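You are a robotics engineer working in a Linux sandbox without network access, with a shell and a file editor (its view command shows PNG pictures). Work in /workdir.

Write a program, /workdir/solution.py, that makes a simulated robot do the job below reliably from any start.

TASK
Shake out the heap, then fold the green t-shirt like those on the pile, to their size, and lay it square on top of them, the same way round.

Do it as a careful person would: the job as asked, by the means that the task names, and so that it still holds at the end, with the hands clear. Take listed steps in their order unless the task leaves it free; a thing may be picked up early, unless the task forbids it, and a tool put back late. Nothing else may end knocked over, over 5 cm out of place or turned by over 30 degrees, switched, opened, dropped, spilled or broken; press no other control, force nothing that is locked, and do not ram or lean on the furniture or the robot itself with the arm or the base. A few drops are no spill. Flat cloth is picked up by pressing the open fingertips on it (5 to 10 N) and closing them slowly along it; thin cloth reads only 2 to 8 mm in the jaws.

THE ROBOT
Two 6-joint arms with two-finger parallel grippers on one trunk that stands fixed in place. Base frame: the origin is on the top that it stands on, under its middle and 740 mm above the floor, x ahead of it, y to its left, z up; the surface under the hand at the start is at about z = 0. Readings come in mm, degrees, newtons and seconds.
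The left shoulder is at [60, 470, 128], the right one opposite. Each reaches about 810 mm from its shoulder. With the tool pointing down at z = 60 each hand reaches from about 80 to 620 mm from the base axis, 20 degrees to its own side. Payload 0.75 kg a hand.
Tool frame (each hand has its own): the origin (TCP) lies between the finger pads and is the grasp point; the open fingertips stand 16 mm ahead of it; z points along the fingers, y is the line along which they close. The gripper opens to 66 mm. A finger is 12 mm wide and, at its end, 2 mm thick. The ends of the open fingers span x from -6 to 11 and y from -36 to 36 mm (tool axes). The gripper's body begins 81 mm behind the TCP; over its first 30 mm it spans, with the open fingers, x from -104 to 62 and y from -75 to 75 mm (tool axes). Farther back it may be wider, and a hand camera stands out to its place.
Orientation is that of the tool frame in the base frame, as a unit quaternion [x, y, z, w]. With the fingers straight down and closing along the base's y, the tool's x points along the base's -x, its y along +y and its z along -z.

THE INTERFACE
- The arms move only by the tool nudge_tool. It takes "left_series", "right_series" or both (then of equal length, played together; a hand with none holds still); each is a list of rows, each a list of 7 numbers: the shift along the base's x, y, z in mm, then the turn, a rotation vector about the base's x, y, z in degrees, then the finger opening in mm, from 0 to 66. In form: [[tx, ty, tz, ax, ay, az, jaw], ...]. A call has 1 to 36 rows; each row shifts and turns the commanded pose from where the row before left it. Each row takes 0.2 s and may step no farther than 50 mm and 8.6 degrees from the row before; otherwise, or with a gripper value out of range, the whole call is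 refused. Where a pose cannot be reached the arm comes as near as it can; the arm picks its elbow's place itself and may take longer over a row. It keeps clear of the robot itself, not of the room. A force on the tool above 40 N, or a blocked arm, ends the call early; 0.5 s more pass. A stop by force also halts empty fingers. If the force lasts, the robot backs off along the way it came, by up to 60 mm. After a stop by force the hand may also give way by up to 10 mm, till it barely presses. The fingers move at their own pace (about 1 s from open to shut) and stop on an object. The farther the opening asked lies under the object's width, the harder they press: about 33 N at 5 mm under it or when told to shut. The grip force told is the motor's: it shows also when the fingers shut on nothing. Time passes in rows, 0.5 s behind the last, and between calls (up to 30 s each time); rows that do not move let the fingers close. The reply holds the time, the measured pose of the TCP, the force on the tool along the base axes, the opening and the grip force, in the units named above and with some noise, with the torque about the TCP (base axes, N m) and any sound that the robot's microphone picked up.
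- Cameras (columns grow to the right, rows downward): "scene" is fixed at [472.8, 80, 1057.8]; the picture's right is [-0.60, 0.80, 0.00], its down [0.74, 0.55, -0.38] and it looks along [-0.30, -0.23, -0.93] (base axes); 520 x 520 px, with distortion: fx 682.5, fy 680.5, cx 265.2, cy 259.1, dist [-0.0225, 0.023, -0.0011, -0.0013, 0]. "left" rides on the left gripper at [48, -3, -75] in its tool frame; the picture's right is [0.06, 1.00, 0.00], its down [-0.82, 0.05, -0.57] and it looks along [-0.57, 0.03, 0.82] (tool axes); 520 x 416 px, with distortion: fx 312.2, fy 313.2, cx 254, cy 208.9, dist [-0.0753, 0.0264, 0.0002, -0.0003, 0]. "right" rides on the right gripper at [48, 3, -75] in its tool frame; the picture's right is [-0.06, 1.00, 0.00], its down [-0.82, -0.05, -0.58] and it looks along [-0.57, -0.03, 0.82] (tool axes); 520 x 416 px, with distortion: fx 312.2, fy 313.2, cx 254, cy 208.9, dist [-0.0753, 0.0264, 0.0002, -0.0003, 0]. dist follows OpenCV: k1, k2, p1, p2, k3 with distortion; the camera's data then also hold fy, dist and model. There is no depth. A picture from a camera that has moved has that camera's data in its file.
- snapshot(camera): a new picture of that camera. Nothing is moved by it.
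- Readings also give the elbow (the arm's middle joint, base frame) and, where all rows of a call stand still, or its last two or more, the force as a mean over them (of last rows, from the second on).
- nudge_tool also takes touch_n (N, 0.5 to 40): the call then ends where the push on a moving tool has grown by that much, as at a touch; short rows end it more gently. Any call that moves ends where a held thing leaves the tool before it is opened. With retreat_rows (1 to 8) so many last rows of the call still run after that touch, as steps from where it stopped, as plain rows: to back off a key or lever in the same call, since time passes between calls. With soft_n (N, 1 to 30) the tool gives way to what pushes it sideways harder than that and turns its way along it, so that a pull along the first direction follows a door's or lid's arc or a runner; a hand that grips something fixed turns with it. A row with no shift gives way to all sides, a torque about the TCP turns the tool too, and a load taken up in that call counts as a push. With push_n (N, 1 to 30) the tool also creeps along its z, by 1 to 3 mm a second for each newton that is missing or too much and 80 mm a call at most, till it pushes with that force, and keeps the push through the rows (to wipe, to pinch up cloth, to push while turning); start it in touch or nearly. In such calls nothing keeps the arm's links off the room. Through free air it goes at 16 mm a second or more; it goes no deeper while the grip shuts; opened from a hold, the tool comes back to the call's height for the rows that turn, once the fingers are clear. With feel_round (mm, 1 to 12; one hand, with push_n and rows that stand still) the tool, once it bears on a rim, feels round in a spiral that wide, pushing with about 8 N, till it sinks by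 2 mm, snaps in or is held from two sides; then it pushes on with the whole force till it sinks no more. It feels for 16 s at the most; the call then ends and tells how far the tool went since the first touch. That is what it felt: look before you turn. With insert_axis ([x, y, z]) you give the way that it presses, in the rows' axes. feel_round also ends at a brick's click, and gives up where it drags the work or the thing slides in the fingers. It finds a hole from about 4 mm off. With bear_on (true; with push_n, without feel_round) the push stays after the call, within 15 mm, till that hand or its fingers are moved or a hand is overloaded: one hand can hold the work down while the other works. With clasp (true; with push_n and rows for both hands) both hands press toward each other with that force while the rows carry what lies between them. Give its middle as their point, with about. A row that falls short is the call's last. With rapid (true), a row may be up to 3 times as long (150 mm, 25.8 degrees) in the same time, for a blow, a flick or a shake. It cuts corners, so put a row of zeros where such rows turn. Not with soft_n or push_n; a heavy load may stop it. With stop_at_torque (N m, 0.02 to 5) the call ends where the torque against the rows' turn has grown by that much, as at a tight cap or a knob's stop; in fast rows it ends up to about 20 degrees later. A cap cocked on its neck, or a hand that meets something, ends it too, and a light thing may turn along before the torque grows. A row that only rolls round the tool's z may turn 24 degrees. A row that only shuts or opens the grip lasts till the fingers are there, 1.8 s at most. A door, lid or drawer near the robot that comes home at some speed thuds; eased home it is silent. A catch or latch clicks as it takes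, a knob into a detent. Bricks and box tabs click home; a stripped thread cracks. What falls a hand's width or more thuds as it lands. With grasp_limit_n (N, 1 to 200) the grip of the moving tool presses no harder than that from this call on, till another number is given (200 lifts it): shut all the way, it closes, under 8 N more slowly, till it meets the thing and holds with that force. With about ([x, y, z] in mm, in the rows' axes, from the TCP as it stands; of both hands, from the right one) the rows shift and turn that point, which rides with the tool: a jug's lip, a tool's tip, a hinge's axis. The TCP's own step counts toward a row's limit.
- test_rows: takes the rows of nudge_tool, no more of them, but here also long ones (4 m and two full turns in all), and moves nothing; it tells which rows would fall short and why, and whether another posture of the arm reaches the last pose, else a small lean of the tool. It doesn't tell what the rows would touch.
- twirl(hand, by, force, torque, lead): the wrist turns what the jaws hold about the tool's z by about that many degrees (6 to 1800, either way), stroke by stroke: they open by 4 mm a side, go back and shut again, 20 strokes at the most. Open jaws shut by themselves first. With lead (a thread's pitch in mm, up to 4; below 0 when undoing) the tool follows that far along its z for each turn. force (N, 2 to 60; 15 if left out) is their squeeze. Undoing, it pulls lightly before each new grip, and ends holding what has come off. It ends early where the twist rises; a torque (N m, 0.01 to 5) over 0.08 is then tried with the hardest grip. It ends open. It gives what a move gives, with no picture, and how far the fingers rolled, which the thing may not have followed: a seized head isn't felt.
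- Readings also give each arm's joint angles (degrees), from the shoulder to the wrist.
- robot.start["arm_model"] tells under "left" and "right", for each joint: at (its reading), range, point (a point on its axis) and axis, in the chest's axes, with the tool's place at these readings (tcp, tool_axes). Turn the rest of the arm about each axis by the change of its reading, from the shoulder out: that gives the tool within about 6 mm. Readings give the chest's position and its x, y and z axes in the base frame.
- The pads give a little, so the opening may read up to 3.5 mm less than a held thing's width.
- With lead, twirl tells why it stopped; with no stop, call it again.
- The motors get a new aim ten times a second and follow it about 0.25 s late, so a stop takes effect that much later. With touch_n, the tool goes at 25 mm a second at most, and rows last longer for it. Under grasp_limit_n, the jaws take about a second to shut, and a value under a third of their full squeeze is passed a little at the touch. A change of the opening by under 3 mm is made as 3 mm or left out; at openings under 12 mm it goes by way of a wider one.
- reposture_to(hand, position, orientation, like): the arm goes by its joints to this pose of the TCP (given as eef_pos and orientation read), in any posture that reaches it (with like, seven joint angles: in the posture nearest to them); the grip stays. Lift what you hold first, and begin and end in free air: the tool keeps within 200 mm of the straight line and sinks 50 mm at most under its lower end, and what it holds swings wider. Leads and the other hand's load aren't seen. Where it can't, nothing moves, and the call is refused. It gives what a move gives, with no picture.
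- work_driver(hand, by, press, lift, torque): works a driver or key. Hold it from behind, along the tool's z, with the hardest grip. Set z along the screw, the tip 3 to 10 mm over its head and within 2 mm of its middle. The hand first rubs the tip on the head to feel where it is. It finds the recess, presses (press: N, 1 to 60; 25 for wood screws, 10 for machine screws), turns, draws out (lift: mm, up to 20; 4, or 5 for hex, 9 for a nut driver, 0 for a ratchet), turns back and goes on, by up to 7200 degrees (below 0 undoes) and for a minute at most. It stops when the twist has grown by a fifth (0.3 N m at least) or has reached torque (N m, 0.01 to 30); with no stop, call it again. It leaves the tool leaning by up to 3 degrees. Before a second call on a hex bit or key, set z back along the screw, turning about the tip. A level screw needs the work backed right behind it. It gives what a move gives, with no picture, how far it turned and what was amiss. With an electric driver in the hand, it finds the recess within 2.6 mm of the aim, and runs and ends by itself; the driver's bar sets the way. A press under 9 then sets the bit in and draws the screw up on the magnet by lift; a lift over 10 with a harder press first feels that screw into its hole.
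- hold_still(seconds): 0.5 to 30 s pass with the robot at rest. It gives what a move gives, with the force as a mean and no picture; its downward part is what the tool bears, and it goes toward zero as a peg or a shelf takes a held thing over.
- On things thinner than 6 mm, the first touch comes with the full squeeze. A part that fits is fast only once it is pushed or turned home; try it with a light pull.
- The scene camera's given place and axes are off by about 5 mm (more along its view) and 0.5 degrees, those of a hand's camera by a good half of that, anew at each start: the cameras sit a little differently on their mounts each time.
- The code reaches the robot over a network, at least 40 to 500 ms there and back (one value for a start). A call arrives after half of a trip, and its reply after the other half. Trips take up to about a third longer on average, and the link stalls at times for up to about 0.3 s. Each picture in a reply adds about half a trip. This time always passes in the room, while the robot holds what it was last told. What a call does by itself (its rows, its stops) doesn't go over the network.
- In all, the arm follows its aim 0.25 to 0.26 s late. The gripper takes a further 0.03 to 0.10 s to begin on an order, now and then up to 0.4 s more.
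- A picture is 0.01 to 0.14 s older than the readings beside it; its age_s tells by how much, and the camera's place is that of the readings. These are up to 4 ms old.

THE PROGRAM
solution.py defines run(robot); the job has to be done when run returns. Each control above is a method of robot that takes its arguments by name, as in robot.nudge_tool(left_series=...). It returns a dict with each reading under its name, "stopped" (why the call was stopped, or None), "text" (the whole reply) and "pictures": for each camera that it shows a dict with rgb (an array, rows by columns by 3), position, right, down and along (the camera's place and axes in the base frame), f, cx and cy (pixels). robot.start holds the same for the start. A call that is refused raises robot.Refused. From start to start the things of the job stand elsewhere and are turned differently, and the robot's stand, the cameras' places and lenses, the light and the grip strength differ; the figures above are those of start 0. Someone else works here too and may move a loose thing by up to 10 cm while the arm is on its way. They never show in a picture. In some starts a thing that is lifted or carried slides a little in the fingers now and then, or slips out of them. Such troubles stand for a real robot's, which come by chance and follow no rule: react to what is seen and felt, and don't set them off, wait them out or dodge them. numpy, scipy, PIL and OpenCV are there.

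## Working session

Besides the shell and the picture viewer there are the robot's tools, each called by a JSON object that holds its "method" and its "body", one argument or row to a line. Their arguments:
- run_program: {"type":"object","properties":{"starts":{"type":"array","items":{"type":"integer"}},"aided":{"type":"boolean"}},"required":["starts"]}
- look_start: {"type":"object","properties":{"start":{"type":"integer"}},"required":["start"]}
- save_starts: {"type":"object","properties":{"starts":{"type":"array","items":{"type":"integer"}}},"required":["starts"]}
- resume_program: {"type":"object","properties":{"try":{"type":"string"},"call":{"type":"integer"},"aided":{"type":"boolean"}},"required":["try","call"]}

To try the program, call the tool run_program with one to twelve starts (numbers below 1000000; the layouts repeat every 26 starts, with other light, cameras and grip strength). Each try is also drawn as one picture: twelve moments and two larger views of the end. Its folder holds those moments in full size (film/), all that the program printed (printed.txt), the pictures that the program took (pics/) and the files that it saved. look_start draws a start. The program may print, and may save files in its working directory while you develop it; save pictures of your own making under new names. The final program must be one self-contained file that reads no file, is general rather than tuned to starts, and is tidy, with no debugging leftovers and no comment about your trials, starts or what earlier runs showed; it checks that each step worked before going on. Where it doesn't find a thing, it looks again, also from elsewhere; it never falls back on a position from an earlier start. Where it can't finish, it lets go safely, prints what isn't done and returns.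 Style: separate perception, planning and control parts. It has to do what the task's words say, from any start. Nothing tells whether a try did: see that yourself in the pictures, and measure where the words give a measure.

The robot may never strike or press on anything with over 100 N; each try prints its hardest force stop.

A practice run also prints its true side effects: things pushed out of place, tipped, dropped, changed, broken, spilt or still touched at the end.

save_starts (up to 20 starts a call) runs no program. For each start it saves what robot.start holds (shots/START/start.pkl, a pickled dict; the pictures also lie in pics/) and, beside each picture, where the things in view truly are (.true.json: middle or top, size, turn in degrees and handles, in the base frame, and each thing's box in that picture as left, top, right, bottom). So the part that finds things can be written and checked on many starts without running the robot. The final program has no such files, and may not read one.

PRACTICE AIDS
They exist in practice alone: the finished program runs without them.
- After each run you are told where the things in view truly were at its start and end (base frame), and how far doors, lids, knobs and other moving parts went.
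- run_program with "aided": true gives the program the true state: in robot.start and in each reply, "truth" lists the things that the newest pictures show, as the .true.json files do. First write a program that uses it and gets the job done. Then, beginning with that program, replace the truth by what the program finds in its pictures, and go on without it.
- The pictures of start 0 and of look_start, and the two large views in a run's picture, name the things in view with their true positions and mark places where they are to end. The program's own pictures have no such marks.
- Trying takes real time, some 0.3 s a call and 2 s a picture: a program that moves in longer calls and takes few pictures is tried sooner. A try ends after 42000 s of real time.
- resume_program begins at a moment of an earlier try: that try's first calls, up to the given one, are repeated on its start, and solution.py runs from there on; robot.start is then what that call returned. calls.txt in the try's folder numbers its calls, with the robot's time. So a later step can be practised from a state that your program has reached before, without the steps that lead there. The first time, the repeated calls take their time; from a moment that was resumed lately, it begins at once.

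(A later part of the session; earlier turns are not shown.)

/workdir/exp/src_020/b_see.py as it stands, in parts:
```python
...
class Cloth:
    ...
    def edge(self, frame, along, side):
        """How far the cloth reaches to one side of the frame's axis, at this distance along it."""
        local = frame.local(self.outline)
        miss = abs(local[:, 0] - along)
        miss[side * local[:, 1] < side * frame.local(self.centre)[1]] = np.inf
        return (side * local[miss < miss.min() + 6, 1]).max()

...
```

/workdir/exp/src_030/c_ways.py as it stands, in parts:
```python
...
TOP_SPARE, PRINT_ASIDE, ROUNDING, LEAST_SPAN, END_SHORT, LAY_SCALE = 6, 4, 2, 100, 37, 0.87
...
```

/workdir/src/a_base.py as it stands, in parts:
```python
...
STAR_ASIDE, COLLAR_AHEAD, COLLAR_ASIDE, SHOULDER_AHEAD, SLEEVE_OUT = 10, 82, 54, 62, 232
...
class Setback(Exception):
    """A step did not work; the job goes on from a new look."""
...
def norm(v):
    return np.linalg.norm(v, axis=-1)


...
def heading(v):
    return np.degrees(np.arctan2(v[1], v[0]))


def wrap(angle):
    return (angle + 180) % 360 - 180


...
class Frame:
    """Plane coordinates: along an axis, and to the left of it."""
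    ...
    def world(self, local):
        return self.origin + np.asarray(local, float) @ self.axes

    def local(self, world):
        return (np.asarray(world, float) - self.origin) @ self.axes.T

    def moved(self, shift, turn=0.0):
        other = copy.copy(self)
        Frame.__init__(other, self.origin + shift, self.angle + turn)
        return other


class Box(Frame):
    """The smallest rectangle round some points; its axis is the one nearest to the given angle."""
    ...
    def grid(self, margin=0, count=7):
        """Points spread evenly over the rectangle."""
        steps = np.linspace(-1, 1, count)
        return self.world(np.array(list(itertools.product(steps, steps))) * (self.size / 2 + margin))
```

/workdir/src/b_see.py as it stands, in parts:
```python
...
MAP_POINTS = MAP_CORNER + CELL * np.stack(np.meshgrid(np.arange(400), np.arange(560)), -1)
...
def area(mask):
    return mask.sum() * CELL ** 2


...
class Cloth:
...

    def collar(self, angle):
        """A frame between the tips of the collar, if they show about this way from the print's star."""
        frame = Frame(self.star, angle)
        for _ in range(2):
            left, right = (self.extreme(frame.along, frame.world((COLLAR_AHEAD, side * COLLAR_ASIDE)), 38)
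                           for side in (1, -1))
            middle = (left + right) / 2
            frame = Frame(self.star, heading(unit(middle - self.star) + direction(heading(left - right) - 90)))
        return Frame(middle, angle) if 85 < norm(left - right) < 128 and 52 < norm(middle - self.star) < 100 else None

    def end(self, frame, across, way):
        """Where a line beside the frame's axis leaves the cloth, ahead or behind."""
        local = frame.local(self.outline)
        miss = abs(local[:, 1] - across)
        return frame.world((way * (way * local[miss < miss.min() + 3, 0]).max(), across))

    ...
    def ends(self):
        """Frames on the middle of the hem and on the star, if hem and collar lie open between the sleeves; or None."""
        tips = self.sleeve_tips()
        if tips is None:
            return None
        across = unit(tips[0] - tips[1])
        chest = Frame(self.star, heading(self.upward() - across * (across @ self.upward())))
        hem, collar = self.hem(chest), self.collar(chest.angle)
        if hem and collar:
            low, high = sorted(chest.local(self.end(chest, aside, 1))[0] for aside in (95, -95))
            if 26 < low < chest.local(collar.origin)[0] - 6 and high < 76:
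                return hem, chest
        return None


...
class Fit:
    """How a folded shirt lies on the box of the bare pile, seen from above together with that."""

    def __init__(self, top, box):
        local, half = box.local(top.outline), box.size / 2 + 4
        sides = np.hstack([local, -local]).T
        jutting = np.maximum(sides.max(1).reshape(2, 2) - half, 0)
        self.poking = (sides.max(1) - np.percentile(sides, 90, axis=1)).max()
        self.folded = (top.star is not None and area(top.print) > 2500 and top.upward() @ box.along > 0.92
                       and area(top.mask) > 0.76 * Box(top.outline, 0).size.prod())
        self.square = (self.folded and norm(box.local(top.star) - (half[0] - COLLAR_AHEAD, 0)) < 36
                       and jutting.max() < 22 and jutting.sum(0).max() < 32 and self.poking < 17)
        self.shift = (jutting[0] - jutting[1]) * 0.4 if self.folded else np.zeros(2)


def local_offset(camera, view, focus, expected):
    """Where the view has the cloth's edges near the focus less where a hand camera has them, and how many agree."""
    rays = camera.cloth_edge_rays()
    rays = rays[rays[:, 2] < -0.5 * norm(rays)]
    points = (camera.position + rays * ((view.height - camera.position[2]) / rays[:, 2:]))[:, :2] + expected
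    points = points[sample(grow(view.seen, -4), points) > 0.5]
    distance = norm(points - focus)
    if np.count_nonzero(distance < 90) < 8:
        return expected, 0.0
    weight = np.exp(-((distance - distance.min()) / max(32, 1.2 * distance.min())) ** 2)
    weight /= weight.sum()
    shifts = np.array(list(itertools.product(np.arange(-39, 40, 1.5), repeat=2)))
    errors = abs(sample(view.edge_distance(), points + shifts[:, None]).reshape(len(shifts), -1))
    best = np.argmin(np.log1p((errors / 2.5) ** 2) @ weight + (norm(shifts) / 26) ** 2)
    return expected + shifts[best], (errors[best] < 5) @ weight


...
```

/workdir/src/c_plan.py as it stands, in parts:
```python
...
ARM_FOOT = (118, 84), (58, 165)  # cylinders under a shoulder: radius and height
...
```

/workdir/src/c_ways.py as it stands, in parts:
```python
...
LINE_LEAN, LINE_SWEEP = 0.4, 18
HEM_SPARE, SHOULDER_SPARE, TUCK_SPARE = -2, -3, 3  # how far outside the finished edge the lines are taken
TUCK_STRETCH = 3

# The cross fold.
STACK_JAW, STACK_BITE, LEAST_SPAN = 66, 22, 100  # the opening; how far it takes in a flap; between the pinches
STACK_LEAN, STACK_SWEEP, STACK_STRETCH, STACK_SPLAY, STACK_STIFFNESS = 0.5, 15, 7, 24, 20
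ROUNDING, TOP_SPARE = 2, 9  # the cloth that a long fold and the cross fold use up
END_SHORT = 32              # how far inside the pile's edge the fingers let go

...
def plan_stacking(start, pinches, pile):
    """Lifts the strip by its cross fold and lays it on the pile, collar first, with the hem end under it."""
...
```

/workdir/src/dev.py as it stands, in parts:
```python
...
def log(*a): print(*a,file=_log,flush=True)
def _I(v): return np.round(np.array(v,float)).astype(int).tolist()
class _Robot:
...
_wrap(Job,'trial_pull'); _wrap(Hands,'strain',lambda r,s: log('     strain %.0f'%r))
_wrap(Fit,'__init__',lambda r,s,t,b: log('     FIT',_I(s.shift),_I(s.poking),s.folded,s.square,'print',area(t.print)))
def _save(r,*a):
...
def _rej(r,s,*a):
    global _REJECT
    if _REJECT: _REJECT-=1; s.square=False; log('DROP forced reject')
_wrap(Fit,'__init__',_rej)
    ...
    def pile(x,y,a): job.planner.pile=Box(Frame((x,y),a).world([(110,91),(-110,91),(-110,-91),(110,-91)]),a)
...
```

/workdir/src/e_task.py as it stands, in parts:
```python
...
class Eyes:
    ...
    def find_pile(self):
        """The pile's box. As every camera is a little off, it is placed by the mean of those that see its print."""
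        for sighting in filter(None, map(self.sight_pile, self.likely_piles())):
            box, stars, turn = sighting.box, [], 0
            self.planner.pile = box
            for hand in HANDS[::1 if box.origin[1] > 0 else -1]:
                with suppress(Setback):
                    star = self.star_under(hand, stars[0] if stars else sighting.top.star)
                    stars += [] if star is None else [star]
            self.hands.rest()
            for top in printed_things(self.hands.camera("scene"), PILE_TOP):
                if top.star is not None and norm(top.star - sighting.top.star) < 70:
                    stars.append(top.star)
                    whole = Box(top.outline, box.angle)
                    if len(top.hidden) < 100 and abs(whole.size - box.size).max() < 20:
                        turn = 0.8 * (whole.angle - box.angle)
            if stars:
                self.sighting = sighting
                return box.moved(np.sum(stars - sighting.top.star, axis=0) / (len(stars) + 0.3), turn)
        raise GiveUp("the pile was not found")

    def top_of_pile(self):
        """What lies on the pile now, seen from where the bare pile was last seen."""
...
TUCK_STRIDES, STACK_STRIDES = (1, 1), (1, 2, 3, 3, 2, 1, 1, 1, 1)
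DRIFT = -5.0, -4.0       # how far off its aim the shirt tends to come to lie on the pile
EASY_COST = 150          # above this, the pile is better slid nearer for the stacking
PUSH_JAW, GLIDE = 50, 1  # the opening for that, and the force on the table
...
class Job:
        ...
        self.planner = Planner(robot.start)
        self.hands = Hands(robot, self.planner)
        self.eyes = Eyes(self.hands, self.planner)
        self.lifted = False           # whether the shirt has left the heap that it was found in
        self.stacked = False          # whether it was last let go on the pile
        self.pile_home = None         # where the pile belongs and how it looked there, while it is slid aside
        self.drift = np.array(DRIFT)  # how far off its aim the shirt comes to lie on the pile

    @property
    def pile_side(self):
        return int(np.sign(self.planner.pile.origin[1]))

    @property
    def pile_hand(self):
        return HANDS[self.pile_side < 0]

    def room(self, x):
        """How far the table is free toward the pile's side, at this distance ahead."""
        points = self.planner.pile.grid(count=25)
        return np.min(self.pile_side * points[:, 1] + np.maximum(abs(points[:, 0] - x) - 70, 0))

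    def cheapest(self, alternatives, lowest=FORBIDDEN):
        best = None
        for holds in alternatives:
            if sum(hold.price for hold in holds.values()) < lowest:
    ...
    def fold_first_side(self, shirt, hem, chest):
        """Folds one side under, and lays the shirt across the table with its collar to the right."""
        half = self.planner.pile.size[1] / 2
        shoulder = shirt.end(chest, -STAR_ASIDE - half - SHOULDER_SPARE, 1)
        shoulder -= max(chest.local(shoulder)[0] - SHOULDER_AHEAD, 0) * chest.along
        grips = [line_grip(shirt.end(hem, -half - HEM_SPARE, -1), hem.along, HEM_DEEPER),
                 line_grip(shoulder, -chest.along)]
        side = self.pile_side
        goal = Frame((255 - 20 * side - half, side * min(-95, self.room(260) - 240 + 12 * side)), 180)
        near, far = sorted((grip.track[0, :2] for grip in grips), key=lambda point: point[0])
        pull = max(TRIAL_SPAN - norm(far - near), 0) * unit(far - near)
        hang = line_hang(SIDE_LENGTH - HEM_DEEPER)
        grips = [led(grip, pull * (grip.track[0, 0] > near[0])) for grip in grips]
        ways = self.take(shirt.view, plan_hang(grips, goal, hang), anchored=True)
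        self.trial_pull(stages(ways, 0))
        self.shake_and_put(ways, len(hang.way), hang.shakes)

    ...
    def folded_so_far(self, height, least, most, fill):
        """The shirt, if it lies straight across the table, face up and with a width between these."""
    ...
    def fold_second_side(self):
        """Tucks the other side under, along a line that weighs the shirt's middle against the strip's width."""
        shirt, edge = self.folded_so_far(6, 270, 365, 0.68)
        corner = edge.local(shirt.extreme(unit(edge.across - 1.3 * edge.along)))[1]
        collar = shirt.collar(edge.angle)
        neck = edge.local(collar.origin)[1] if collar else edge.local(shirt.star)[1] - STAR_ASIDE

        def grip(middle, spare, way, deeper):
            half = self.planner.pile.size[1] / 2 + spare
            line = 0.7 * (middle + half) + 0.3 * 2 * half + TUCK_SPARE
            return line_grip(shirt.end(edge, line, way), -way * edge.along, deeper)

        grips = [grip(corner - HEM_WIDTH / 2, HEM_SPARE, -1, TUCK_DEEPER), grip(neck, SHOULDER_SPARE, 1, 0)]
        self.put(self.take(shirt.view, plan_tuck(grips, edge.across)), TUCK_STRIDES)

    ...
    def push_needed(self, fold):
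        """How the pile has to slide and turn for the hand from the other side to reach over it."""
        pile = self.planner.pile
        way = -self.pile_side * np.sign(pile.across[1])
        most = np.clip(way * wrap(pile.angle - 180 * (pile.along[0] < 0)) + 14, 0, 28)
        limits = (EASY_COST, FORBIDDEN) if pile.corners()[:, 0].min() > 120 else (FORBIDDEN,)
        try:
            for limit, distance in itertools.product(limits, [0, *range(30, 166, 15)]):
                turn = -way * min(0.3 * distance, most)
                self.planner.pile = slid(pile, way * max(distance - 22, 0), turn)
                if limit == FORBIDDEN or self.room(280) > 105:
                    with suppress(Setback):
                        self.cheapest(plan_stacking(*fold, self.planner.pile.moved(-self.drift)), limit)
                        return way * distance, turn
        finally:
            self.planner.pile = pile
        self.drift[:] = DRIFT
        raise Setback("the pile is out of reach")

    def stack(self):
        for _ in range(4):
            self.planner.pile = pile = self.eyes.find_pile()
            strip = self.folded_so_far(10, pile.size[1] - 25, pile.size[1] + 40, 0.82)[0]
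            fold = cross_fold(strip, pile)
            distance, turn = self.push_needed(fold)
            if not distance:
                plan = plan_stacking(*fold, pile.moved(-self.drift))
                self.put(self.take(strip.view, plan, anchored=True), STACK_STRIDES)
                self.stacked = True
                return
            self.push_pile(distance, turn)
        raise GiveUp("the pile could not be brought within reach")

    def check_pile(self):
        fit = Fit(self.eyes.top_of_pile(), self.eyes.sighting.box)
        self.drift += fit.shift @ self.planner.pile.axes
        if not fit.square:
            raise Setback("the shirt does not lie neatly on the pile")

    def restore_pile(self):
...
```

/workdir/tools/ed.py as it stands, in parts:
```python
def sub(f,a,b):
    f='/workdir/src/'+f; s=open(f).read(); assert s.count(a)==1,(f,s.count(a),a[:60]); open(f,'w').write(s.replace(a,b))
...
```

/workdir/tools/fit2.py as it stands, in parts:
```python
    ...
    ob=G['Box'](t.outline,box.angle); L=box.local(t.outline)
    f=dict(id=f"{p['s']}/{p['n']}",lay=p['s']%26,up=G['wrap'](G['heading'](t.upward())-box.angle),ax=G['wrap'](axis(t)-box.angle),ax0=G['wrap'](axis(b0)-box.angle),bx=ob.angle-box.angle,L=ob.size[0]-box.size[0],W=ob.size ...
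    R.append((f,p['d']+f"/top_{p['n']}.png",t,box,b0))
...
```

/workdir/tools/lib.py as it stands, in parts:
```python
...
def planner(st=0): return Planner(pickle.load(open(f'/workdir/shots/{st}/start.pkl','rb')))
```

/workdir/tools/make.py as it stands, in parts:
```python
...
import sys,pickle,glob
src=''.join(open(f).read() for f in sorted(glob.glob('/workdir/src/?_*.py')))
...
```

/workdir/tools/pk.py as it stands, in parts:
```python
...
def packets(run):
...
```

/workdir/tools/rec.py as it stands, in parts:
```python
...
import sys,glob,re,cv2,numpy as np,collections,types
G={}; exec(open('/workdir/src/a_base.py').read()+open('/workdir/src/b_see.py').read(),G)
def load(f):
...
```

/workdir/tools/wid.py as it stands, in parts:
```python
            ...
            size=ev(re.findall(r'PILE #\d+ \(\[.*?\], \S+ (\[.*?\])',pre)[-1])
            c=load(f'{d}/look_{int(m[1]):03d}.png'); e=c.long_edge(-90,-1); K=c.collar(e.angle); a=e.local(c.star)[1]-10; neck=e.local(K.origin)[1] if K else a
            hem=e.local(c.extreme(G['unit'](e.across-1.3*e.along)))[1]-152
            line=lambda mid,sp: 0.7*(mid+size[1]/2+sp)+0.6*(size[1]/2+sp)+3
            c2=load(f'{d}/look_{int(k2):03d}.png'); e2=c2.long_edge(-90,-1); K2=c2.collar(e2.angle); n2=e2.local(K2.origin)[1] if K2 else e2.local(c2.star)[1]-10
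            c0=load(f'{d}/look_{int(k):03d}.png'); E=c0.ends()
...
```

```bash
cd /workdir/tools; export OMP_NUM_THREADS=1; cat > _e.py <<'E'
import re,glob,ast,numpy as np
from rec import G
seen={}
for f in sorted(glob.glob('/tmp/fk/*/log.txt'))+sorted(glob.glob('/workdir/runs/03[056]*/log.txt')):
    t=open(f).read(); s=int(re.findall(r'(\d+)/log',f)[0]); P=re.findall(r'PILE close (\[.*?\]) (\S+)',t.split('STEP check')[0])
    if not P or 'STEP check' not in t: continue
    def room(p):
        b=G['Box'](G['Frame'](ast.literal_eval(p[0]),float(p[1])).world([(110,91),(-110,91),(-110,-91),(110,-91)]),float(p[1])); q=b.grid(count=25); return int(np.min(np.sign(b.origin[1])*q[:,1]+np.maximum(abs(q[:,0]-260)-70,0)))
    seen[s%26]=(P[0][0],room(P[0]),P[-1][0],room(P[-1]))
for k in sorted(seen): print(k,*seen[k],end=' | ')
print()
from pk import packets
A=[]
for p in [p for r in('035','036') for p in packets(r)]:
    g=ast.literal_eval(re.findall(r'PLAN_HANG \((\[.*?\])',p['pre'])[-1]); c=ast.literal_eval(re.findall(r'CROSS (\[.*?\])',p['pre'])[-1]); A.append([p['B'],g[0],g[1],c[0],c[1]-g[1],min(float(x) for x in re.findall(r'plan cost (\S+)',p['tail'])[-2:])])
A=np.array(A); np.set_printoptions(suppress=True)
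for b in(0,1): print(np.median(A[A[:,0]==b],0).round(0),A[A[:,0]==b].std(0).round(0))
E
python _e.py; grep -h -A3 "^PLAN_HANG\|^PLAN_TUCK" ../runs/035_start{15557,27437,59808}/log.txt | grep "PLAN\|plan cost" | cut -c1-170
```

```text
0 [372, 291] 182 [381, 234] 146 | 1 [89, -243] 170 [88, -242] 168 | 2 [295, 265] 170 [294, 265] 169 | 3 [334, 307] 201 [337, 271] 180 | 4 [312, 274] 152 [317, 256] 141 | 5 [320, 275] 181 [321, 275] 182 | 6 [292, 270] 145 [297, 251] 128 | 7 [203, -256] 163 [199, -255] 163 | 8 [27, -199] 160 [28, -199] 159 | 9 [328, 281] 189 [321, 286] 194 | 11 [339, 371] 280 [308, 290] 191 | 12 [343, 258] 167 [342, 258] 168 | 14 [331, 337] 210 [338, 252] 156 | 15 [166, -256] 167 [166, -257] 167 | 16 [325, 294] 177 [332, 242] 145 | 17 [299, 271] 178 [296, 272] 179 | 19 [136, -243] 153 [137, -242] 152 | 20 [343, 354] 233 [340, 268] 177 | 21 [38, -240] 190 [40, -241] 189 | 22 [405, 313] 225 [395, 272] 193 | 23 [272, 294] 191 [274, 292] 189 | 24 [359, 243] 155 [360, 243] 155 | 25 [376, 320] 221 [365, 274] 188 | 
[  0. 144. -95. 229.   8.  57.] [  0.   1.   0.   8.  13. 132.]
[  1. 184.  95. 257.   8. 158.] [  0.   2.   1.  12.  19. 759.]
PLAN_HANG ([225, -69], 180.0, 0)
  plan cost 45.8 cpu 1.9 ('l', [29, -90, -2, 0, -22], [225, 152, 75, 0, -11]) ('r', [137, -259, -58, 0, 0], [225, -290, -90, -24, -22])
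  plan cost 62.1 cpu 1.8 ('l', [29, -90, -2, 0, -22], [250, 152, 75, 0, -11]) ('r', [137, -259, -58, 0, 0], [250, -290, -90, -12, -22])
  plan cost 62.7 cpu 2.0 ('l', [29, -90, -2, 0, -22], [200, 152, 0, 24, 0]) ('r', [137, -259, -58, 0, 0], [200, -290, -90, -24, -22])
PLAN_HANG ([144, -95], 180.0, 0)
  plan cost 22.1 cpu 2.2 ('l', [312, 27, 0, 0, -11], [126, 83, 75, 0, -22]) ('r', [158, 29, 1, 0, 11], [126, -273, 90, -36, 0])
  plan cost 38.5 cpu 2.1 ('l', [312, 27, 0, 0, -11], [151, 83, 75, 0, -22]) ('r', [158, 29, 1, 0, 11], [151, -273, 90, 24, 22])
  plan cost 39.6 cpu 1.9 ('l', [312, 27, 0, 0, -11], [101, 83, 75, 12, -22]) ('r', [158, 29, 1, 0, 11], [101, -273, 90, -24, -11])
PLAN_TUCK [1, 0]
  plan cost 5.4 cpu 1.3 ('l', [287, 92, -90, 0, 0], [305, 95, -90, -12, 0]) ('r', [276, -266, 90, 0, -11], [294, -269, 90, 24, -11])
PLAN_HANG ([275, 94], 0.0, 0)
  plan cost 29.8 cpu 1.8 ('l', [102, 246, -29, 0, -11], [275, 315, -90, -12, 33]) ('r', [282, 144, 100, 0, 33], [275, -127, 75, 0, 11])
  plan cost 44.0 cpu 2.0 ('l', [102, 246, -29, 0, -11], [300, 315, -90, -12, 33]) ('r', [282, 144, 100, 0, 33], [300, -127, 75, 0, 11])
  plan cost 50.1 cpu 2.0 ('l', [102, 246, -29, 0, -11], [250, 315, -90, -12, 33]) ('r', [282, 144, 100, 0, 33], [250, -127, 75, 0, 11])
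PLAN_HANG ([275, 94], 0.0, 0)
  plan cost 19.5 cpu 2.2 ('l', [268, 314, -79, 0, 0], [275, 315, -90, -12, 33]) ('r', [280, -114, 96, 0, 0], [275, -127, 90, 0, 11])
  plan cost 33.9 cpu 2.1 ('l', [268, 314, -79, 0, 0], [300, 315, -90, -12, 33]) ('r', [280, -114, 96, 0, 0], [300, -127, 90, 0, 11])
  plan cost 39.7 cpu 2.0 ('l', [268, 314, -79, 0, 0], [250, 315, -90, -12, 33]) ('r', [280, -114, 96, 0, 0], [250, -127, 90, 0, 11])
PLAN_HANG ([186, 95], 180.0, 0)
  plan cost 26.6 cpu 2.1 ('l', [176, 29, -1, 0, 22], [168, 273, -90, -12, 22]) ('r', [325, 16, 0, 0, 0], [168, -83, -75, 0, -22])
  plan cost 44.2 cpu 2.1 ('l', [176, 29, -1, 0, 22], [193, 273, -90, -12, 22]) ('r', [325, 16, 0, 0, 0], [193, -83, -75, 0, -11])
  plan cost 43.2 cpu 2.0 ('l', [176, 29, -1, 0, 22], [143, 273, -90, -24, 22]) ('r', [325, 16, 0, 0, 0], [143, -83, -75, 0, -22])
PLAN_TUCK [1, 0]
  plan cost 3.9 cpu 1.3 ('l', [345, 290, -90, 0, 0], [363, 293, -90, -24, 0]) ('r', [336, -74, 90, 0, 0], [354, -77, 90, 12, 0])
  plan cost inf cpu 0.0
PLAN_HANG ([275, 87], 0.0, 0)
  plan cost 22.6 cpu 2.1 ('l', [156, 225, -74, 0, 0], [275, 308, -105, 0, 33]) ('r', [276, 58, 91, 0, 11], [275, -134, 90, 0, 11])
  plan cost 37.7 cpu 2.2 ('l', [156, 225, -74, 0, 0], [300, 308, -105, 0, 33]) ('r', [276, 58, 91, 0, 11], [300, -134, 90, 0, 11])
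  plan cost 43.6 cpu 2.3 ('l', [156, 225, -59, 0, 0], [250, 308, -60, -24, 22]) ('r', [276, 58, 76, 0, 11], [250, -134, 75, 0, 11])
PLAN_HANG ([184, 95], 180.0, 0)
  plan cost 32.0 cpu 2.0 ('l', [190, -3, 3, 0, 22], [166, 273, -90, -24, 22]) ('r', [342, -4, 1, 0, 0], [166, -83, -75, -24, -22])
  plan cost 45.1 cpu 1.9 ('l', [190, -3, 3, 0, 22], [191, 273, -90, -12, 22]) ('r', [342, -4, 1, 0, 0], [191, -83, -75, 0, -22])
  plan cost 60.9 cpu 2.2 ('l', [190, -3, 3, 0, 22], [141, 273, -90, -24, 22]) ('r', [342, -4, 166, 0, 22], [141, -83, 45, 0, 0])
PLAN_TUCK [1, 0]
  plan cost 4.9 cpu 1.3 ('l', [328, 298, -87, 0, -11], [346, 302, -87, -24, -11]) ('r', [350, -70, 93, 0, 0], [368, -72, 93, 12, 0])
  plan cost inf cpu 0.0
```

```bash
cd /workdir/tools; export OMP_NUM_THREADS=1; cat > _e.py <<'E'
import re,glob,ast,json,numpy as np
from rec import G
from pk import packets
T={}
for d in glob.glob('/workdir/shots/*'):
    for f in glob.glob(d+'/pics/*.true.json'):
        j=json.load(open(f)); j=j if isinstance(j,list) else j['things']
        for t in j:
            if t['name'].startswith('folded') and t['centre'][2]>30: T.setdefault(int(d.split('/')[-1])%26,set()).add((*t['centre'][:2],t['yaw']+90))
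print({k:sorted(v)[0] for k,v in sorted(T.items())},[k for k in T if len(T[k])>1])
import pickle; pickle.dump({k:sorted(v)[0] for k,v in T.items()},open('/workdir/tools/piles.pkl','wb'))
ev=ast.literal_eval; I=lambda v:str(np.round(v).astype(int).tolist()).replace(' ','')
for p in sorted([p for r in('035','036') for p in packets(r)],key=lambda p:(p['B'],p['s']%26)):
    if 'push_pile' in p['pre'] or p['s']%26 not in T: continue
    x,y,a=sorted(T[p['s']%26])[0]; F=G['Frame']((x,y),a); t=p['pre'][p['pre'].rindex('STEP stack'):]
    c=re.findall(r'PILE close (\[.*?\]) (\S+)',t)[-1]; s=re.findall(r'PILE #\d+ \((\[.*?\]), (\S+), \[.*?\], .star., (\[.*?\])',t)[-1]
    o=p['over']; print(p['s'],p['s']%26,'est',I(F.local(ev(c[0]))),round(G['wrap'](float(c[1])-a)),'sight',I(F.local(ev(s[0]))),round(G['wrap'](float(s[1])-a)),s[2],*[h[0]+I(F.local(ev(q))) for h,q in dict(re.findall(r'star (left|right) (\[.*?\])',t)).items()],'landed',I([(o[0]-o[1])/2,(o[2]-o[3])/2]),'fold',o[1])
E
python _e.py
```

```text
{0: (375.0, 288.0, 190.0), 1: (80.0, -240.0, -10.0), 2: (293.0, 264.0, 174.0), 3: (341.0, 308.0, 188.0), 4: (312.0, 275.0, 199.0), 5: (319.0, 275.0, 170.0), 6: (288.0, 268.0, 202.0), 7: (202.0, -261.0, -6.0), 9: (329.0, 292.0, 175.0), 10: (346.0, 314.0, 178.0), 11: (329.0, 367.0, 165.0), 12: (347.0, 259.0, 173.0), 13: (306.0, 324.0, 198.0), 14: (329.0, 338.0, 203.0), 15: (167.0, -267.0, -4.0), 16: (322.0, 291.0, 195.0), 17: (302.0, 279.0, 177.0), 18: (316.0, 279.0, 196.0), 19: (133.0, -251.0, -1.0), 20: (341.0, 348.0, 198.0), 21: (53.0, -236.0, 9.0), 22: (408.0, 308.0, 177.0), 23: (278.0, 294.0, 171.0), 24: (363.0, 242.0, 172.0), 25: (372.0, 315.0, 185.0)} [11, 17, 2]
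15557 9 est [7,7] 0 sight [7,9] 0 [25, 0] l[33,6] r[28,8] landed [6,12] fold -6
42522 12 est [6,4] 0 sight [12,12] -2 [23, -1] l[31,10] r[30,-5] landed [6,-2] fold -7
142466 12 est [5,2] 0 sight [2,16] -1 [26, 0] l[33,6] r[30,-4] landed [0,2] fold 1
91381 17 est [6,7] 0 sight [12,-1] 2 [23, 1] l[32,0] r[29,7] landed [6,6] fold -2
73057 23 est [6,8] -2 sight [17,-17] -4 [27, 0] l[31,8] r[37,10] landed [2,14] fold 0
118063 23 est [4,3] -1 sight [19,-15] -4 [27, 0] l[30,6] r[38,6] landed [1,6] fold 4
118063 23 est [4,3] -1 sight [17,-10] -5 [28, 0] l[30,6] r[38,5] landed [3,4] fold 4
118063 23 est [3,1] -1 sight [19,-16] -4 [28, 0] l[30,6] r[37,5] landed [-2,-2] fold 8
71290 24 est [4,-5] 1 sight [-2,-19] 0 [27, 3] l[27,2] r[34,-2] landed [1,6] fold 3
138318 24 est [5,-1] 0 sight [-4,-17] -2 [26, 2] l[26,1] r[38,-3] landed [-4,-10] fold 8
138318 24 est [4,-1] 0 sight [-4,-17] -2 [26, 2] l[26,1] r[38,-2] landed [2,9] fold 4
189382 24 est [3,-1] 0 sight [-5,-20] -1 [27, 3] l[26,2] r[31,-5] landed [1,4] fold 7
189382 24 est [3,-1] 1 sight [-6,-19] -1 [27, 2] l[26,4] r[32,-6] landed [-4,2] fold 5
168299 1 est [1,-4] 0 sight [32,-16] 0 [26, 1] r[42,-14] l[23,3] landed [-14,5] fold 27
168299 1 est [1,-3] 0 sight [32,-14] 0 [26, 1] r[42,-12] l[22,5] landed [-9,-5] fold 18
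192193 1 est [8,-1] 0 sight [27,-17] 0 [25, 0] r[41,-8] l[27,4] landed [6,5] fold 4
192193 1 est [8,-1] 0 sight [28,-17] 0 [25, 1] r[41,-8] l[27,4] landed [-6,6] fold 11
27437 7 est [-4,6] 0 sight [1,6] 0 [27, 0] r[28,5] l[19,5] landed [-9,1] fold 11
143769 15 est [1,6] 0 sight [-2,0] -1 [28, 0] r[27,4] l[28,13] landed [-4,0] fold 8
193949 15 est [-2,10] -1 sight [-2,3] -1 [27, 0] r[23,4] l[29,18] landed [-8,9] fold 10
54905 19 est [4,9] 0 sight [9,30] 1 [22, -2] r[22,7] l[26,4] landed [-9,1] fold 14
61953 21 est [-27,-9] -1 sight [-39,-2] -2 [28, -1] r[-5,-6] l[10,-13] landed [-10,-2] fold 19
139823 21 est [-13,4] 0 sight [-27,7] -1 [28, -1] r[6,1] l[23,-9] landed [-17,8] fold 26
139823 21 est [-14,5] 0 sight [-28,8] 0 [28, -2] r[5,3] l[21,-8] landed [4,0] fold 0
151107 21 est [-14,-3] 0 sight [-31,8] -1 [28, -1] r[8,4] l[23,-10] landed [-14,6] fold 21
151107 21 est [-16,-1] 0 sight [-33,9] 0 [27, -1] r[5,3] l[18,-8] landed [-10,2] fold 20
```

```bash
cd /workdir/tools; export OMP_NUM_THREADS=1; cat > _e.py <<'E'
import re,glob,ast,json,pickle,numpy as np
from rec import G
np.set_printoptions(suppress=True,linewidth=200)
T=pickle.load(open('piles.pkl','rb')); ev=ast.literal_eval; A=[]
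for f in sorted(glob.glob('/workdir/runs/0[23]*/log.txt')):
    if f[14:17] not in('028','029','030','035','036'): continue
    s=int(re.findall(r'(\d+)/log',f)[0]); t=open(f).read()
    if s%26 not in T or 'PILE close' not in t: continue
    x,y,a=T[s%26]; F=G['Frame']((x,y),a); c=np.array(ev(re.findall(r'PILE close (\[.*?\])',t)[0])); t=t[:t.index('PILE close')]
    o,an,st=map(ev,re.findall(r'PILE #\d+ \((\[.*?\]), (\S+), \[.*?\], .star., (\[.*?\])',t)[-1]); S=G['Frame'](o,an).world(st); H={h:np.array(ev(q)) for h,q in re.findall(r'star (left|right) (\[.*?\])',t)}
    if 'true None' not in t: H={h:F.world(q) for h,q in H.items()}
    if len(H)<2: continue
    d=sum(q-S for q in H.values()); sc=None if G['norm']((c-o)*2.3-d)<3.5 else S+(c-o)*3.3-d
    near,far=(H['left'],H['right'])[::1 if y>0 else -1]
    A.append([s%26,y<0,*F.local(c),*(F.local(near)-st),*(F.local(far)-st),*(F.local(sc)-st if sc is not None else (np.nan,)*2),*F.local(o)])
A=np.array(A); print(len(A),np.isnan(A[:,8]).sum())
for b in(0,1):
    a=A[A[:,1]==b]; E=a[:,4:10].reshape(-1,3,2); print('AB'[b],len(a),'est near far scene sight',np.nanmean(a[:,2:],0).round(0),np.nanstd(a[:,2:],0).round(1))
    m=np.nanmedian(E,1); print('  median',m.mean(0).round(1),m.std(0).round(1)); m=np.nanmean(E,1); print('  mean',m.mean(0).round(1),m.std(0).round(1)); m=np.nanmean(E[:,[0,1,1,2]],1); print('  far twice',m.mean(0).round(1),m.std(0).round(1))
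E
python _e.py
```

```text
50 21
A 34 est near far scene sight [ 1.  2.  1.  3.  2.  3. -2.  1.  3. -3.] [ 4.3  4.6  4.   4.8  7.2  7.8  6.8  9.1 12.2 10.2]
  median [0.8 2.5] [4.6 4.8]
  mean [0.9 2.4] [3.9 4.3]
  far twice [1.3 2.6] [4.5 5. ]
B 16 est near far scene sight [-2.  3. -0.  1. -2.  3. -5.  5.  1.  2.] [ 8.3  5.1 14.4  8.   3.8  7.4  7.3  6.4 21.3 13.8]
  median [-2.9  3.5] [5.8 4.9]
  mean [-2.1  2.8] [7.1 4.8]
  far twice [-1.9  2.8] [6.  5.3]
```

```bash
cd /workdir; cp -r src exp/src_036; cd tools; export OMP_NUM_THREADS=1; cat > _e.py <<'E'
from ed import sub,cut
sub('b_see.py','''    def collar(self, angle):
        """A frame between the tips of the collar, if they show about this way from the print's star."""''','''    def collar(self, angle):
        """The left and the right tip of the collar, if they show about this way from the print's star; or None."""''')
sub('b_see.py',"return Frame(middle, angle) if 85","return (left, right) if 85")
sub('b_see.py',"chest.local(collar.origin)[0] - 6","chest.local(collar)[:, 0].mean() - 6")
s=open('/workdir/src/b_see.py').read(); a=s.index("    def __init__(self, top, box):"); b=s.index("\n\ndef local_offset")
s=s[:a]+'''    TOLERANCE, MOST_POKING, MOST_SKEW, MOST_STAR_SHIFT = 25, 15.5, 10, 32

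    def __init__(self, top, box):
        self.outline = box.local(top.outline)
        self.shift, self.neat = np.zeros(2), False
        size = Box(top.outline, box.angle).size
        if top.star is None or area(top.print) < 2500 or area(top.mask) < 0.76 * size.prod():
            return
        sides = np.hstack([self.outline, -self.outline]).T
        jutting = np.maximum(sides.max(1).reshape(2, 2) - box.size / 2, 0)
        poking = sides.max(1) - np.percentile(sides, 90, axis=1)
        skew = abs(wrap(heading(top.star - MAP_POINTS[top.print].mean(0)) - box.angle))
        star_shift = norm(box.local(top.star) - (box.size[0] / 2 - COLLAR_AHEAD + STAR_ASIDE, STAR_ASIDE / 2))
        if skew < 2 * self.MOST_SKEW:
            self.shift = 0.3 * (jutting[0] - jutting[1])
        self.neat = (max(jutting.max(), *abs(size - box.size)) < self.TOLERANCE and poking.max() < self.MOST_POKING
                     and skew < self.MOST_SKEW and star_shift < self.MOST_STAR_SHIFT)
'''+s[b:]
s=s.replace("(box.size[0] / 2 - COLLAR_AHEAD + STAR_ASIDE, STAR_ASIDE / 2))","(size[0] / 2 - COLLAR_AHEAD, PRINT_ASIDE))")
open('/workdir/src/b_see.py','w').write(s)
sub('c_ways.py',"HEM_SPARE, SHOULDER_SPARE, TUCK_SPARE = -2, -3, 3","HEM_SPARE, SHOULDER_SPARE, TUCK_SPARE = -6, -3, 3")
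sub('c_ways.py',"TUCK_STRETCH = 3\n","TUCK_STRETCH = 3\nWIDEST_STRIP = 182              # narrower flaps than this leaves fall open when the strip is lifted\n")
sub('c_ways.py',"ROUNDING, TOP_SPARE = 2, 9  # the","ROUNDING, TOP_SPARE = 2, 11  # the")
sub('c_ways.py',"END_SHORT = 32              # how","END_SHORT = 34               # how")
sub('e_task.py',"np.sum(stars - sighting.top.star, axis=0) / (len(stars) + 0.3)","np.mean(stars, 0) - sighting.top.star")
sub('e_task.py',"DRIFT = -5.0, -4.0       # how far off its aim the shirt tends to come to lie on the pile\n","DRIFT = -10.0, -4.0      # how far off its aim the shirt tends to come to lie on the pile\nTURN_LAG = 3             # and how far it tends to fall short of its turn\n")
sub('e_task.py','''    def room(self, x):''','''    @property
    def strip_width(self):
        return min(self.planner.pile.size[1], WIDEST_STRIP)

    @property
    def stacking_aim(self):
        return self.planner.pile.moved(-self.drift, -TURN_LAG * self.pile_side)

    def room(self, x):''')
sub('e_task.py','''        half = self.planner.pile.size[1] / 2
        shoulder = shirt.end(chest, -STAR_ASIDE - half - SHOULDER_SPARE, 1)
''','''        half = self.strip_width / 2
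        middle = np.mean([-STAR_ASIDE, chest.local(shirt.collar(chest.angle))[1, 1] + COLLAR_ASIDE])
        shoulder = shirt.end(chest, middle - half - SHOULDER_SPARE, 1)
''')
sub('e_task.py',"(255 - 20 * side - half, side * min(-95, self.room(260) - 240 + 12 * side))","(260 - 25 * side - half, side * min(-87 - 8 * side, self.room(260) - 240 + 12 * side))")
sub('e_task.py',"neck = edge.local(collar.origin)[1] if","neck = edge.local(collar)[:, 1].mean() if")
sub('e_task.py',"half = self.planner.pile.size[1] / 2 + spare","half = self.strip_width / 2 + spare")
sub('e_task.py',"0.7 * (middle + half) + 0.3 * 2 * half","0.6 * (middle + half) + 0.4 * 2 * half")
sub('e_task.py',"plan_stacking(*fold, self.planner.pile.moved(-self.drift)), limit","plan_stacking(*fold, self.stacking_aim), limit")
sub('e_task.py',"folded_so_far(10, pile.size[1] - 25, pile.size[1] + 40, 0.82)","folded_so_far(10, self.strip_width - 25, self.strip_width + 28, 0.82)")
sub('e_task.py',"plan_stacking(*fold, pile.moved(-self.drift))","plan_stacking(*fold, self.stacking_aim)")
sub('e_task.py','''        fit = Fit(self.eyes.top_of_pile(), self.eyes.sighting.box)
        self.drift += fit.shift @ self.planner.pile.axes
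        if not fit.square:
            raise Setback("the shirt does not lie neatly on the pile")
''','''        fit, pile = Fit(self.eyes.top_of_pile(), self.eyes.sighting.box), self.planner.pile
        self.drift += fit.shift @ pile.axes
        if not fit.neat:
            raise Setback("the shirt does not lie neatly on the pile")
        if norm(pile.world(fit.outline) - self.planner.arms[self.pile_hand].shoulder[:2]).min() < ARM_FOOT[0][0] + 5:
            raise Setback("the shirt leans on the foot of an arm")
''')
sub('dev.py',"_I(s.shift),_I(s.poking),s.folded,s.square,","_I(s.shift),_I((np.hstack([s.outline,-s.outline]).max(0)-np.percentile(np.hstack([s.outline,-s.outline]),90,axis=0)).max()),True,s.neat,")
sub('dev.py',"s.square=False","s.neat=False")
E
python _e.py; sed -i 's/e.local(K.origin)\[1\]/e.local(K)[:,1].mean()/; s/e2.local(K2.origin)\[1\]/e2.local(K2)[:,1].mean()/' wid.py; python make.py; cat fake.py | head -70
```

```text
[]
"""fake.py starts...: kinematic stand-in with drawn pictures and an ideal cloth, to catch errors before a real try"""
import sys,json,pickle,numpy as np,os,time,cv2
from scipy.spatial.transform import Rotation as Rot
from geo import project
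class Fake:
    class Refused(Exception): pass
    def __init__(s,st,G):
        s.G=G; s.start=pickle.load(open(f'/workdir/shots/{st}/start.pkl','rb')); T={}; s.rng=np.random.default_rng(st+int(os.environ.get('SEED',0))*1000)
        for k in range(st%26,46,26):
          for c in ['scene','left','right']:
            for t in json.load(open(f'/workdir/shots/{k}/pics/000_{c}.true.json'))['things']:
                key=t['name']+('top' if t['name'].startswith('folded') and t['centre'][2]>30 else '')
                if k==st or key not in T: T[key]=t
        s.T=T; s.start['truth']=list(T.values()) if os.environ.get('AID') else None; s.l=dict(s.start); s.l['text']='clock: 0'; s.mount={}
        for h in('left','right'):
            R=Rot.from_quat(s.l[h+'_orientation']).as_matrix(); p=s.start['pictures'][h]
            s.mount[h]=((np.array(p['position'])-s.l[h+'_eef_pos'])@R,np.array([p[k] for k in('right','down','along')])@R)
        t=T['green t-shirt']; a,b=np.array(t['own_corners'])[2:,:2]; F=G['Frame']((a+b)/2,G['heading'](a-b))
        s.polys=[F.world([(125,0),(60,40),(30,75),(-30,75),(-60,40),(-125,0),(-60,-40),(0,-60),(60,-40)])]; s.marks=[]; s.z=3
        p=T['folded green t-shirttop']; s.pile=G['Frame'](p['centre'][:2],p['yaw']+90); s.B=p['centre'][1]<0; s.shakes=0; s.worst=99; s.gap=99; s.sides=0
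        for n in [n for n in G if n.startswith('plan_') and n!='plan_lay_down']:
            def g(*a,_f=G[n],_n=n,**k): s.op=(_n,a); return _f(*a,**k)
            G[n]=g
        J=G['Job'].__init__
        def init(j,r): J(j,r); s.job=j
        G['Job'].__init__=init
    def apply(s):
        n,a=s.op; G=s.G; s.marks=[]; N=lambda *v: s.rng.normal(size=len(v))*v*float(os.environ.get('NOISE',1))
        F=G['Frame']; sym=lambda h:h+[(x,-y) for x,y in h[::-1]]
        def marks(f): s.marks=[(f.world([(255,32),(338,0),(255,-32)]),(250,250,250)),(f.world([(338,7),(338,-7),(352,-7),(352,7.)]),(240,215,40))]
        if n=='plan_hang' and a[2].shakes==2:
            g=a[1]; f=F(g.world((-335,0))+N(6,8),g.angle+N(2)[0]); s.polys=[f.world(sym([(170,153),(280,160),(295,190),(325,235),(388,125),(410,80),(430,55),(419,25)]))]; marks(f); s.f=f
        elif n=='plan_hang' and a[0][0].thinnest:
            g=a[1]; f=F(g.origin,-90+N(2)[0]); s.f=f=F(f.world((-200,92))+N(4,4),f.angle); s.polys=[f.world([(0,153),(260,160),(257,188),(317,235),(388,125),(410,80),(430,55),(419,0),(430,-55),(403,-93),(0,-93)])]; marks(f)
        elif n=='plan_hang':
            g=a[1]; T=lambda P:g.world([(-y,x-252) for x,y in P]); s.polys=[T([(0,0),(161,204),(138,219),(138,296),(269,282),(350,270),(435,201),(463,124),(504,0)])]; s.sides+=1
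            if s.sides%2==0: q=T([(339,170),(339-63,170-78)]); u=G['unit'](q[0]-q[1]); marks(F(q[0]-345*u,G['heading'](u)))
        elif n=='plan_drag': p=s.job.hands.aim[s.last][:2]; d=s.job.pile_side; s.polys=[p+np.array([(0,-15*d),(60,200*d),(50,330*d),(0,470*d),(-50,300*d)])]
        elif n=='plan_tuck': s.polys=[s.f.world([(0,93),(403,93),(430,55),(419,0),(430,-55),(403,-93),(0,-93)])]; marks(s.f)
        elif n in('plan_stacking','plan_nudge'): s.polys=[]
    def nudge_tool(s,**k):
        s.l=dict(s.l); B={}; done=False; G=s.G
        for h in('left','right'):
            rows=k.get(h+'_series'); P=[]
            def pose():
                R=Rot.from_quat([s.l[h+'_orientation']]).as_matrix(); return G['poses_of'](s.l[h+'_eef_pos']+16*R[:,:,2],R)[0]
            if rows:
                assert len(rows)<=36; f=3 if k.get('rapid') else 1; n=len(rows)
                for r in rows:
                    assert np.linalg.norm(r[:3])<=50*f and np.linalg.norm(r[3:6])<=8.6*f and 0<=r[6]<=66,r
                    if s.l[h+'_grip_width']==5 and r[6]>5: done=True; s.last=h
                    s.l[h+'_eef_pos']=list(np.array(s.l[h+'_eef_pos'])+r[:3]); s.l[h+'_orientation']=list((Rot.from_rotvec(r[3:6],degrees=True)*Rot.from_quat(s.l[h+'_orientation'])).as_quat()); s.l[h+'_grip_width']=0 if s.l[h+'_grip_width']==0 and r[6]==0 else max(r[6],5); P.append(pose())
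            s.l[h+'_joint angles']=np.insert(s.job.planner.arms[h].solve(pose())[0][0],2,0)*([-1,1,-1,1,-1,1,-1] if h=='left' else 1)
            m,B[h]=s.job.planner.slack(h,P or [pose()])
            if rows and s.l['clock']>0:
                s.worst=min(s.worst,m.min())
                if m.min()<-5: G['log']('FAKE slack',h,m.min().round(),np.round(P[m.argmin()]))
        g=G['gaps'](B['left'],B['right']).min(); s.gap=min(s.gap,g)
        if g<5: G['log']('FAKE gap',g)
        if k.get('rapid'):
            s.shakes+=1
            if s.shakes==int(os.environ.get('SLIP',0)): s.l[os.environ.get('HAND','left')+'_grip_width']=0
        if done: s.apply()
        if hasattr(s,'op') and s.op[0]=='plan_push': s.pile=G['slid'](s.pile,*s.op[1][2:]); s.op=('pushed',)
        s.l['clock']+=.2*n+.5
        return s.l
    def snapshot(s,camera):
        p=dict(s.start['pictures'][camera]); at=s.G['at']
        if camera!='scene':
            R=Rot.from_quat(s.l[camera+'_orientation']).as_matrix(); o,A=s.mount[camera]
```

```bash
cd /workdir/tools; export OMP_NUM_THREADS=1; sed -i "s/ok=p\['ok'\])/ok=bool(G['Fit'](t,box).neat))/" fit2.py; python fit2.py 035 036 | awk '{printf "%s:%s ", $1, substr($NF,1,1)}'; echo; (timeout 540 python fake.py 1 21 19 15 7 0 3 4 6 > /tmp/o1 2>&1 & timeout 540 python fake.py 11 14 16 20 22 25 13 18 > /tmp/o2 2>&1; wait); cut -c1-200 /tmp/o1 /tmp/o2
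```

```text
139823/1:F 42522/1:F 54905/1:T 192193/3:T 61953/1:T 73057/1:T 151107/1:T 138318/1:F 168299/1:F 145213/1:F 189382/1:T 70872/1:T 53056/1:T 237/1:T 71290/1:T 143769/1:T 15557/1:F 192193/1:F 142466/1:T 91381/1:F 139823/4:F 140338/3:F 118063/3:F 193949/1:T 118063/5:F 151107/3:T 27437/1:T 189382/3:T 140338/1:F 145213/3:T 118063/1:F 138318/3:T 168299/3:F 59808/1:F 
1 t 132 cpu 34 slack -3 gap 28 plan_stacking []
21 t 137 cpu 34 slack 0 gap 22 plan_stacking []
19 t 133 cpu 29 slack 3 gap 35 plan_stacking []
15 t 128 cpu 29 slack -3 gap 25 plan_stacking []
7 t 129 cpu 31 slack -2 gap 24 plan_stacking []
0 t 180 cpu 29 slack -12 gap 32 pushed ['FAKE slack left -12.0 [409. 397.  10. -84.  -0.  11.]', 'FAKE slack left -12.0 [423. 137.  10. -90.   0. -11.]']
3 t 174 cpu 29 slack -12 gap 32 pushed ['FAKE slack left -12.0 [376. 421.  10. -84.  -0.   0.]', 'FAKE slack left -12.0 [387. 161.   9. -91.  -0. -22.]']
4 t 179 cpu 33 slack -12 gap 18 pushed ['FAKE slack left -12.0 [329. 389.  10. -75.   0.  11.]', 'FAKE slack left -12.0 [386. 153.  10. -77.   0. -11.]']
6 t 168 cpu 33 slack -12 gap 29 pushed ['FAKE slack left -12.0 [298. 383.  10. -71.  -0.  11.]', 'FAKE slack left -12.0 [371. 155.   9. -72.  -0. -22.]']
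11 t 182 cpu 38 slack -12 gap 37 pushed ['FAKE slack left -12.0 [ 359.  472.    9. -105.    0.  -22.]', 'FAKE slack left -12.0 [ 282.  188.    9. -105.    0.  -22.]']
14 t 164 cpu 32 slack -12 gap 35 pushed ['FAKE slack left -12.0 [329. 458.  10. -68.   0. -11.]', 'FAKE slack left -12.0 [390. 146.  10. -90.   0. -11.]']
16 t 183 cpu 28 slack -12 gap 33 pushed ['FAKE slack left -12.0 [346. 404.  10. -79.  -0.  11.]', 'FAKE slack left -12.0 [390. 169.   9. -79.   0. -22.]']
20 t 161 cpu 32 slack -12 gap 32 pushed ['FAKE slack left -12.0 [351. 468.  10. -73.   0. -11.]', 'FAKE slack left -12.0 [385. 151.  10. -95.   0. -11.]']
22 t 165 cpu 32 slack -12 gap 34 pushed ['FAKE slack left -12.0 [447. 408.  10. -96.  -0.  11.]', 'FAKE slack left -12.0 [ 409.  147.    9. -100.   -0.  -22.]']
25 t 160 cpu 31 slack -12 gap 34 pushed ['FAKE slack left -12.0 [413. 425.  10. -87.  -0.   0.]', 'FAKE slack left -12.0 [399. 148.   9. -98.  -0. -22.]']
13 t 166 cpu 35 slack -12 gap 32 pushed ['FAKE slack left -12.0 [320. 441.  10. -74.  -0.   0.]', 'FAKE slack left -12.0 [370. 168.   9. -85.  -0. -22.]']
18 t 179 cpu 32 slack -12 gap 14 pushed ['FAKE slack left -12.0 [338. 392.  10. -77.  -0.  11.]', 'FAKE slack left -12.0 [384. 153.  10. -80.  -0. -11.]']
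```

```bash
cd /workdir/tools; python make.py hash '_LIMIT=3300'; python - <<'E'
import numpy as np
r=np.random.default_rng(5); print([int(r.integers(200000//26+1,300000//26)*26+l) for l in (1,8,21,19,0,6,14,11,4,2,5,23)])
E
```

```text
[]
[267073, 280496, 202301, 280793, 246870, 251530, 263030, 228577, 297938, 205402, 227791, 238365]
```

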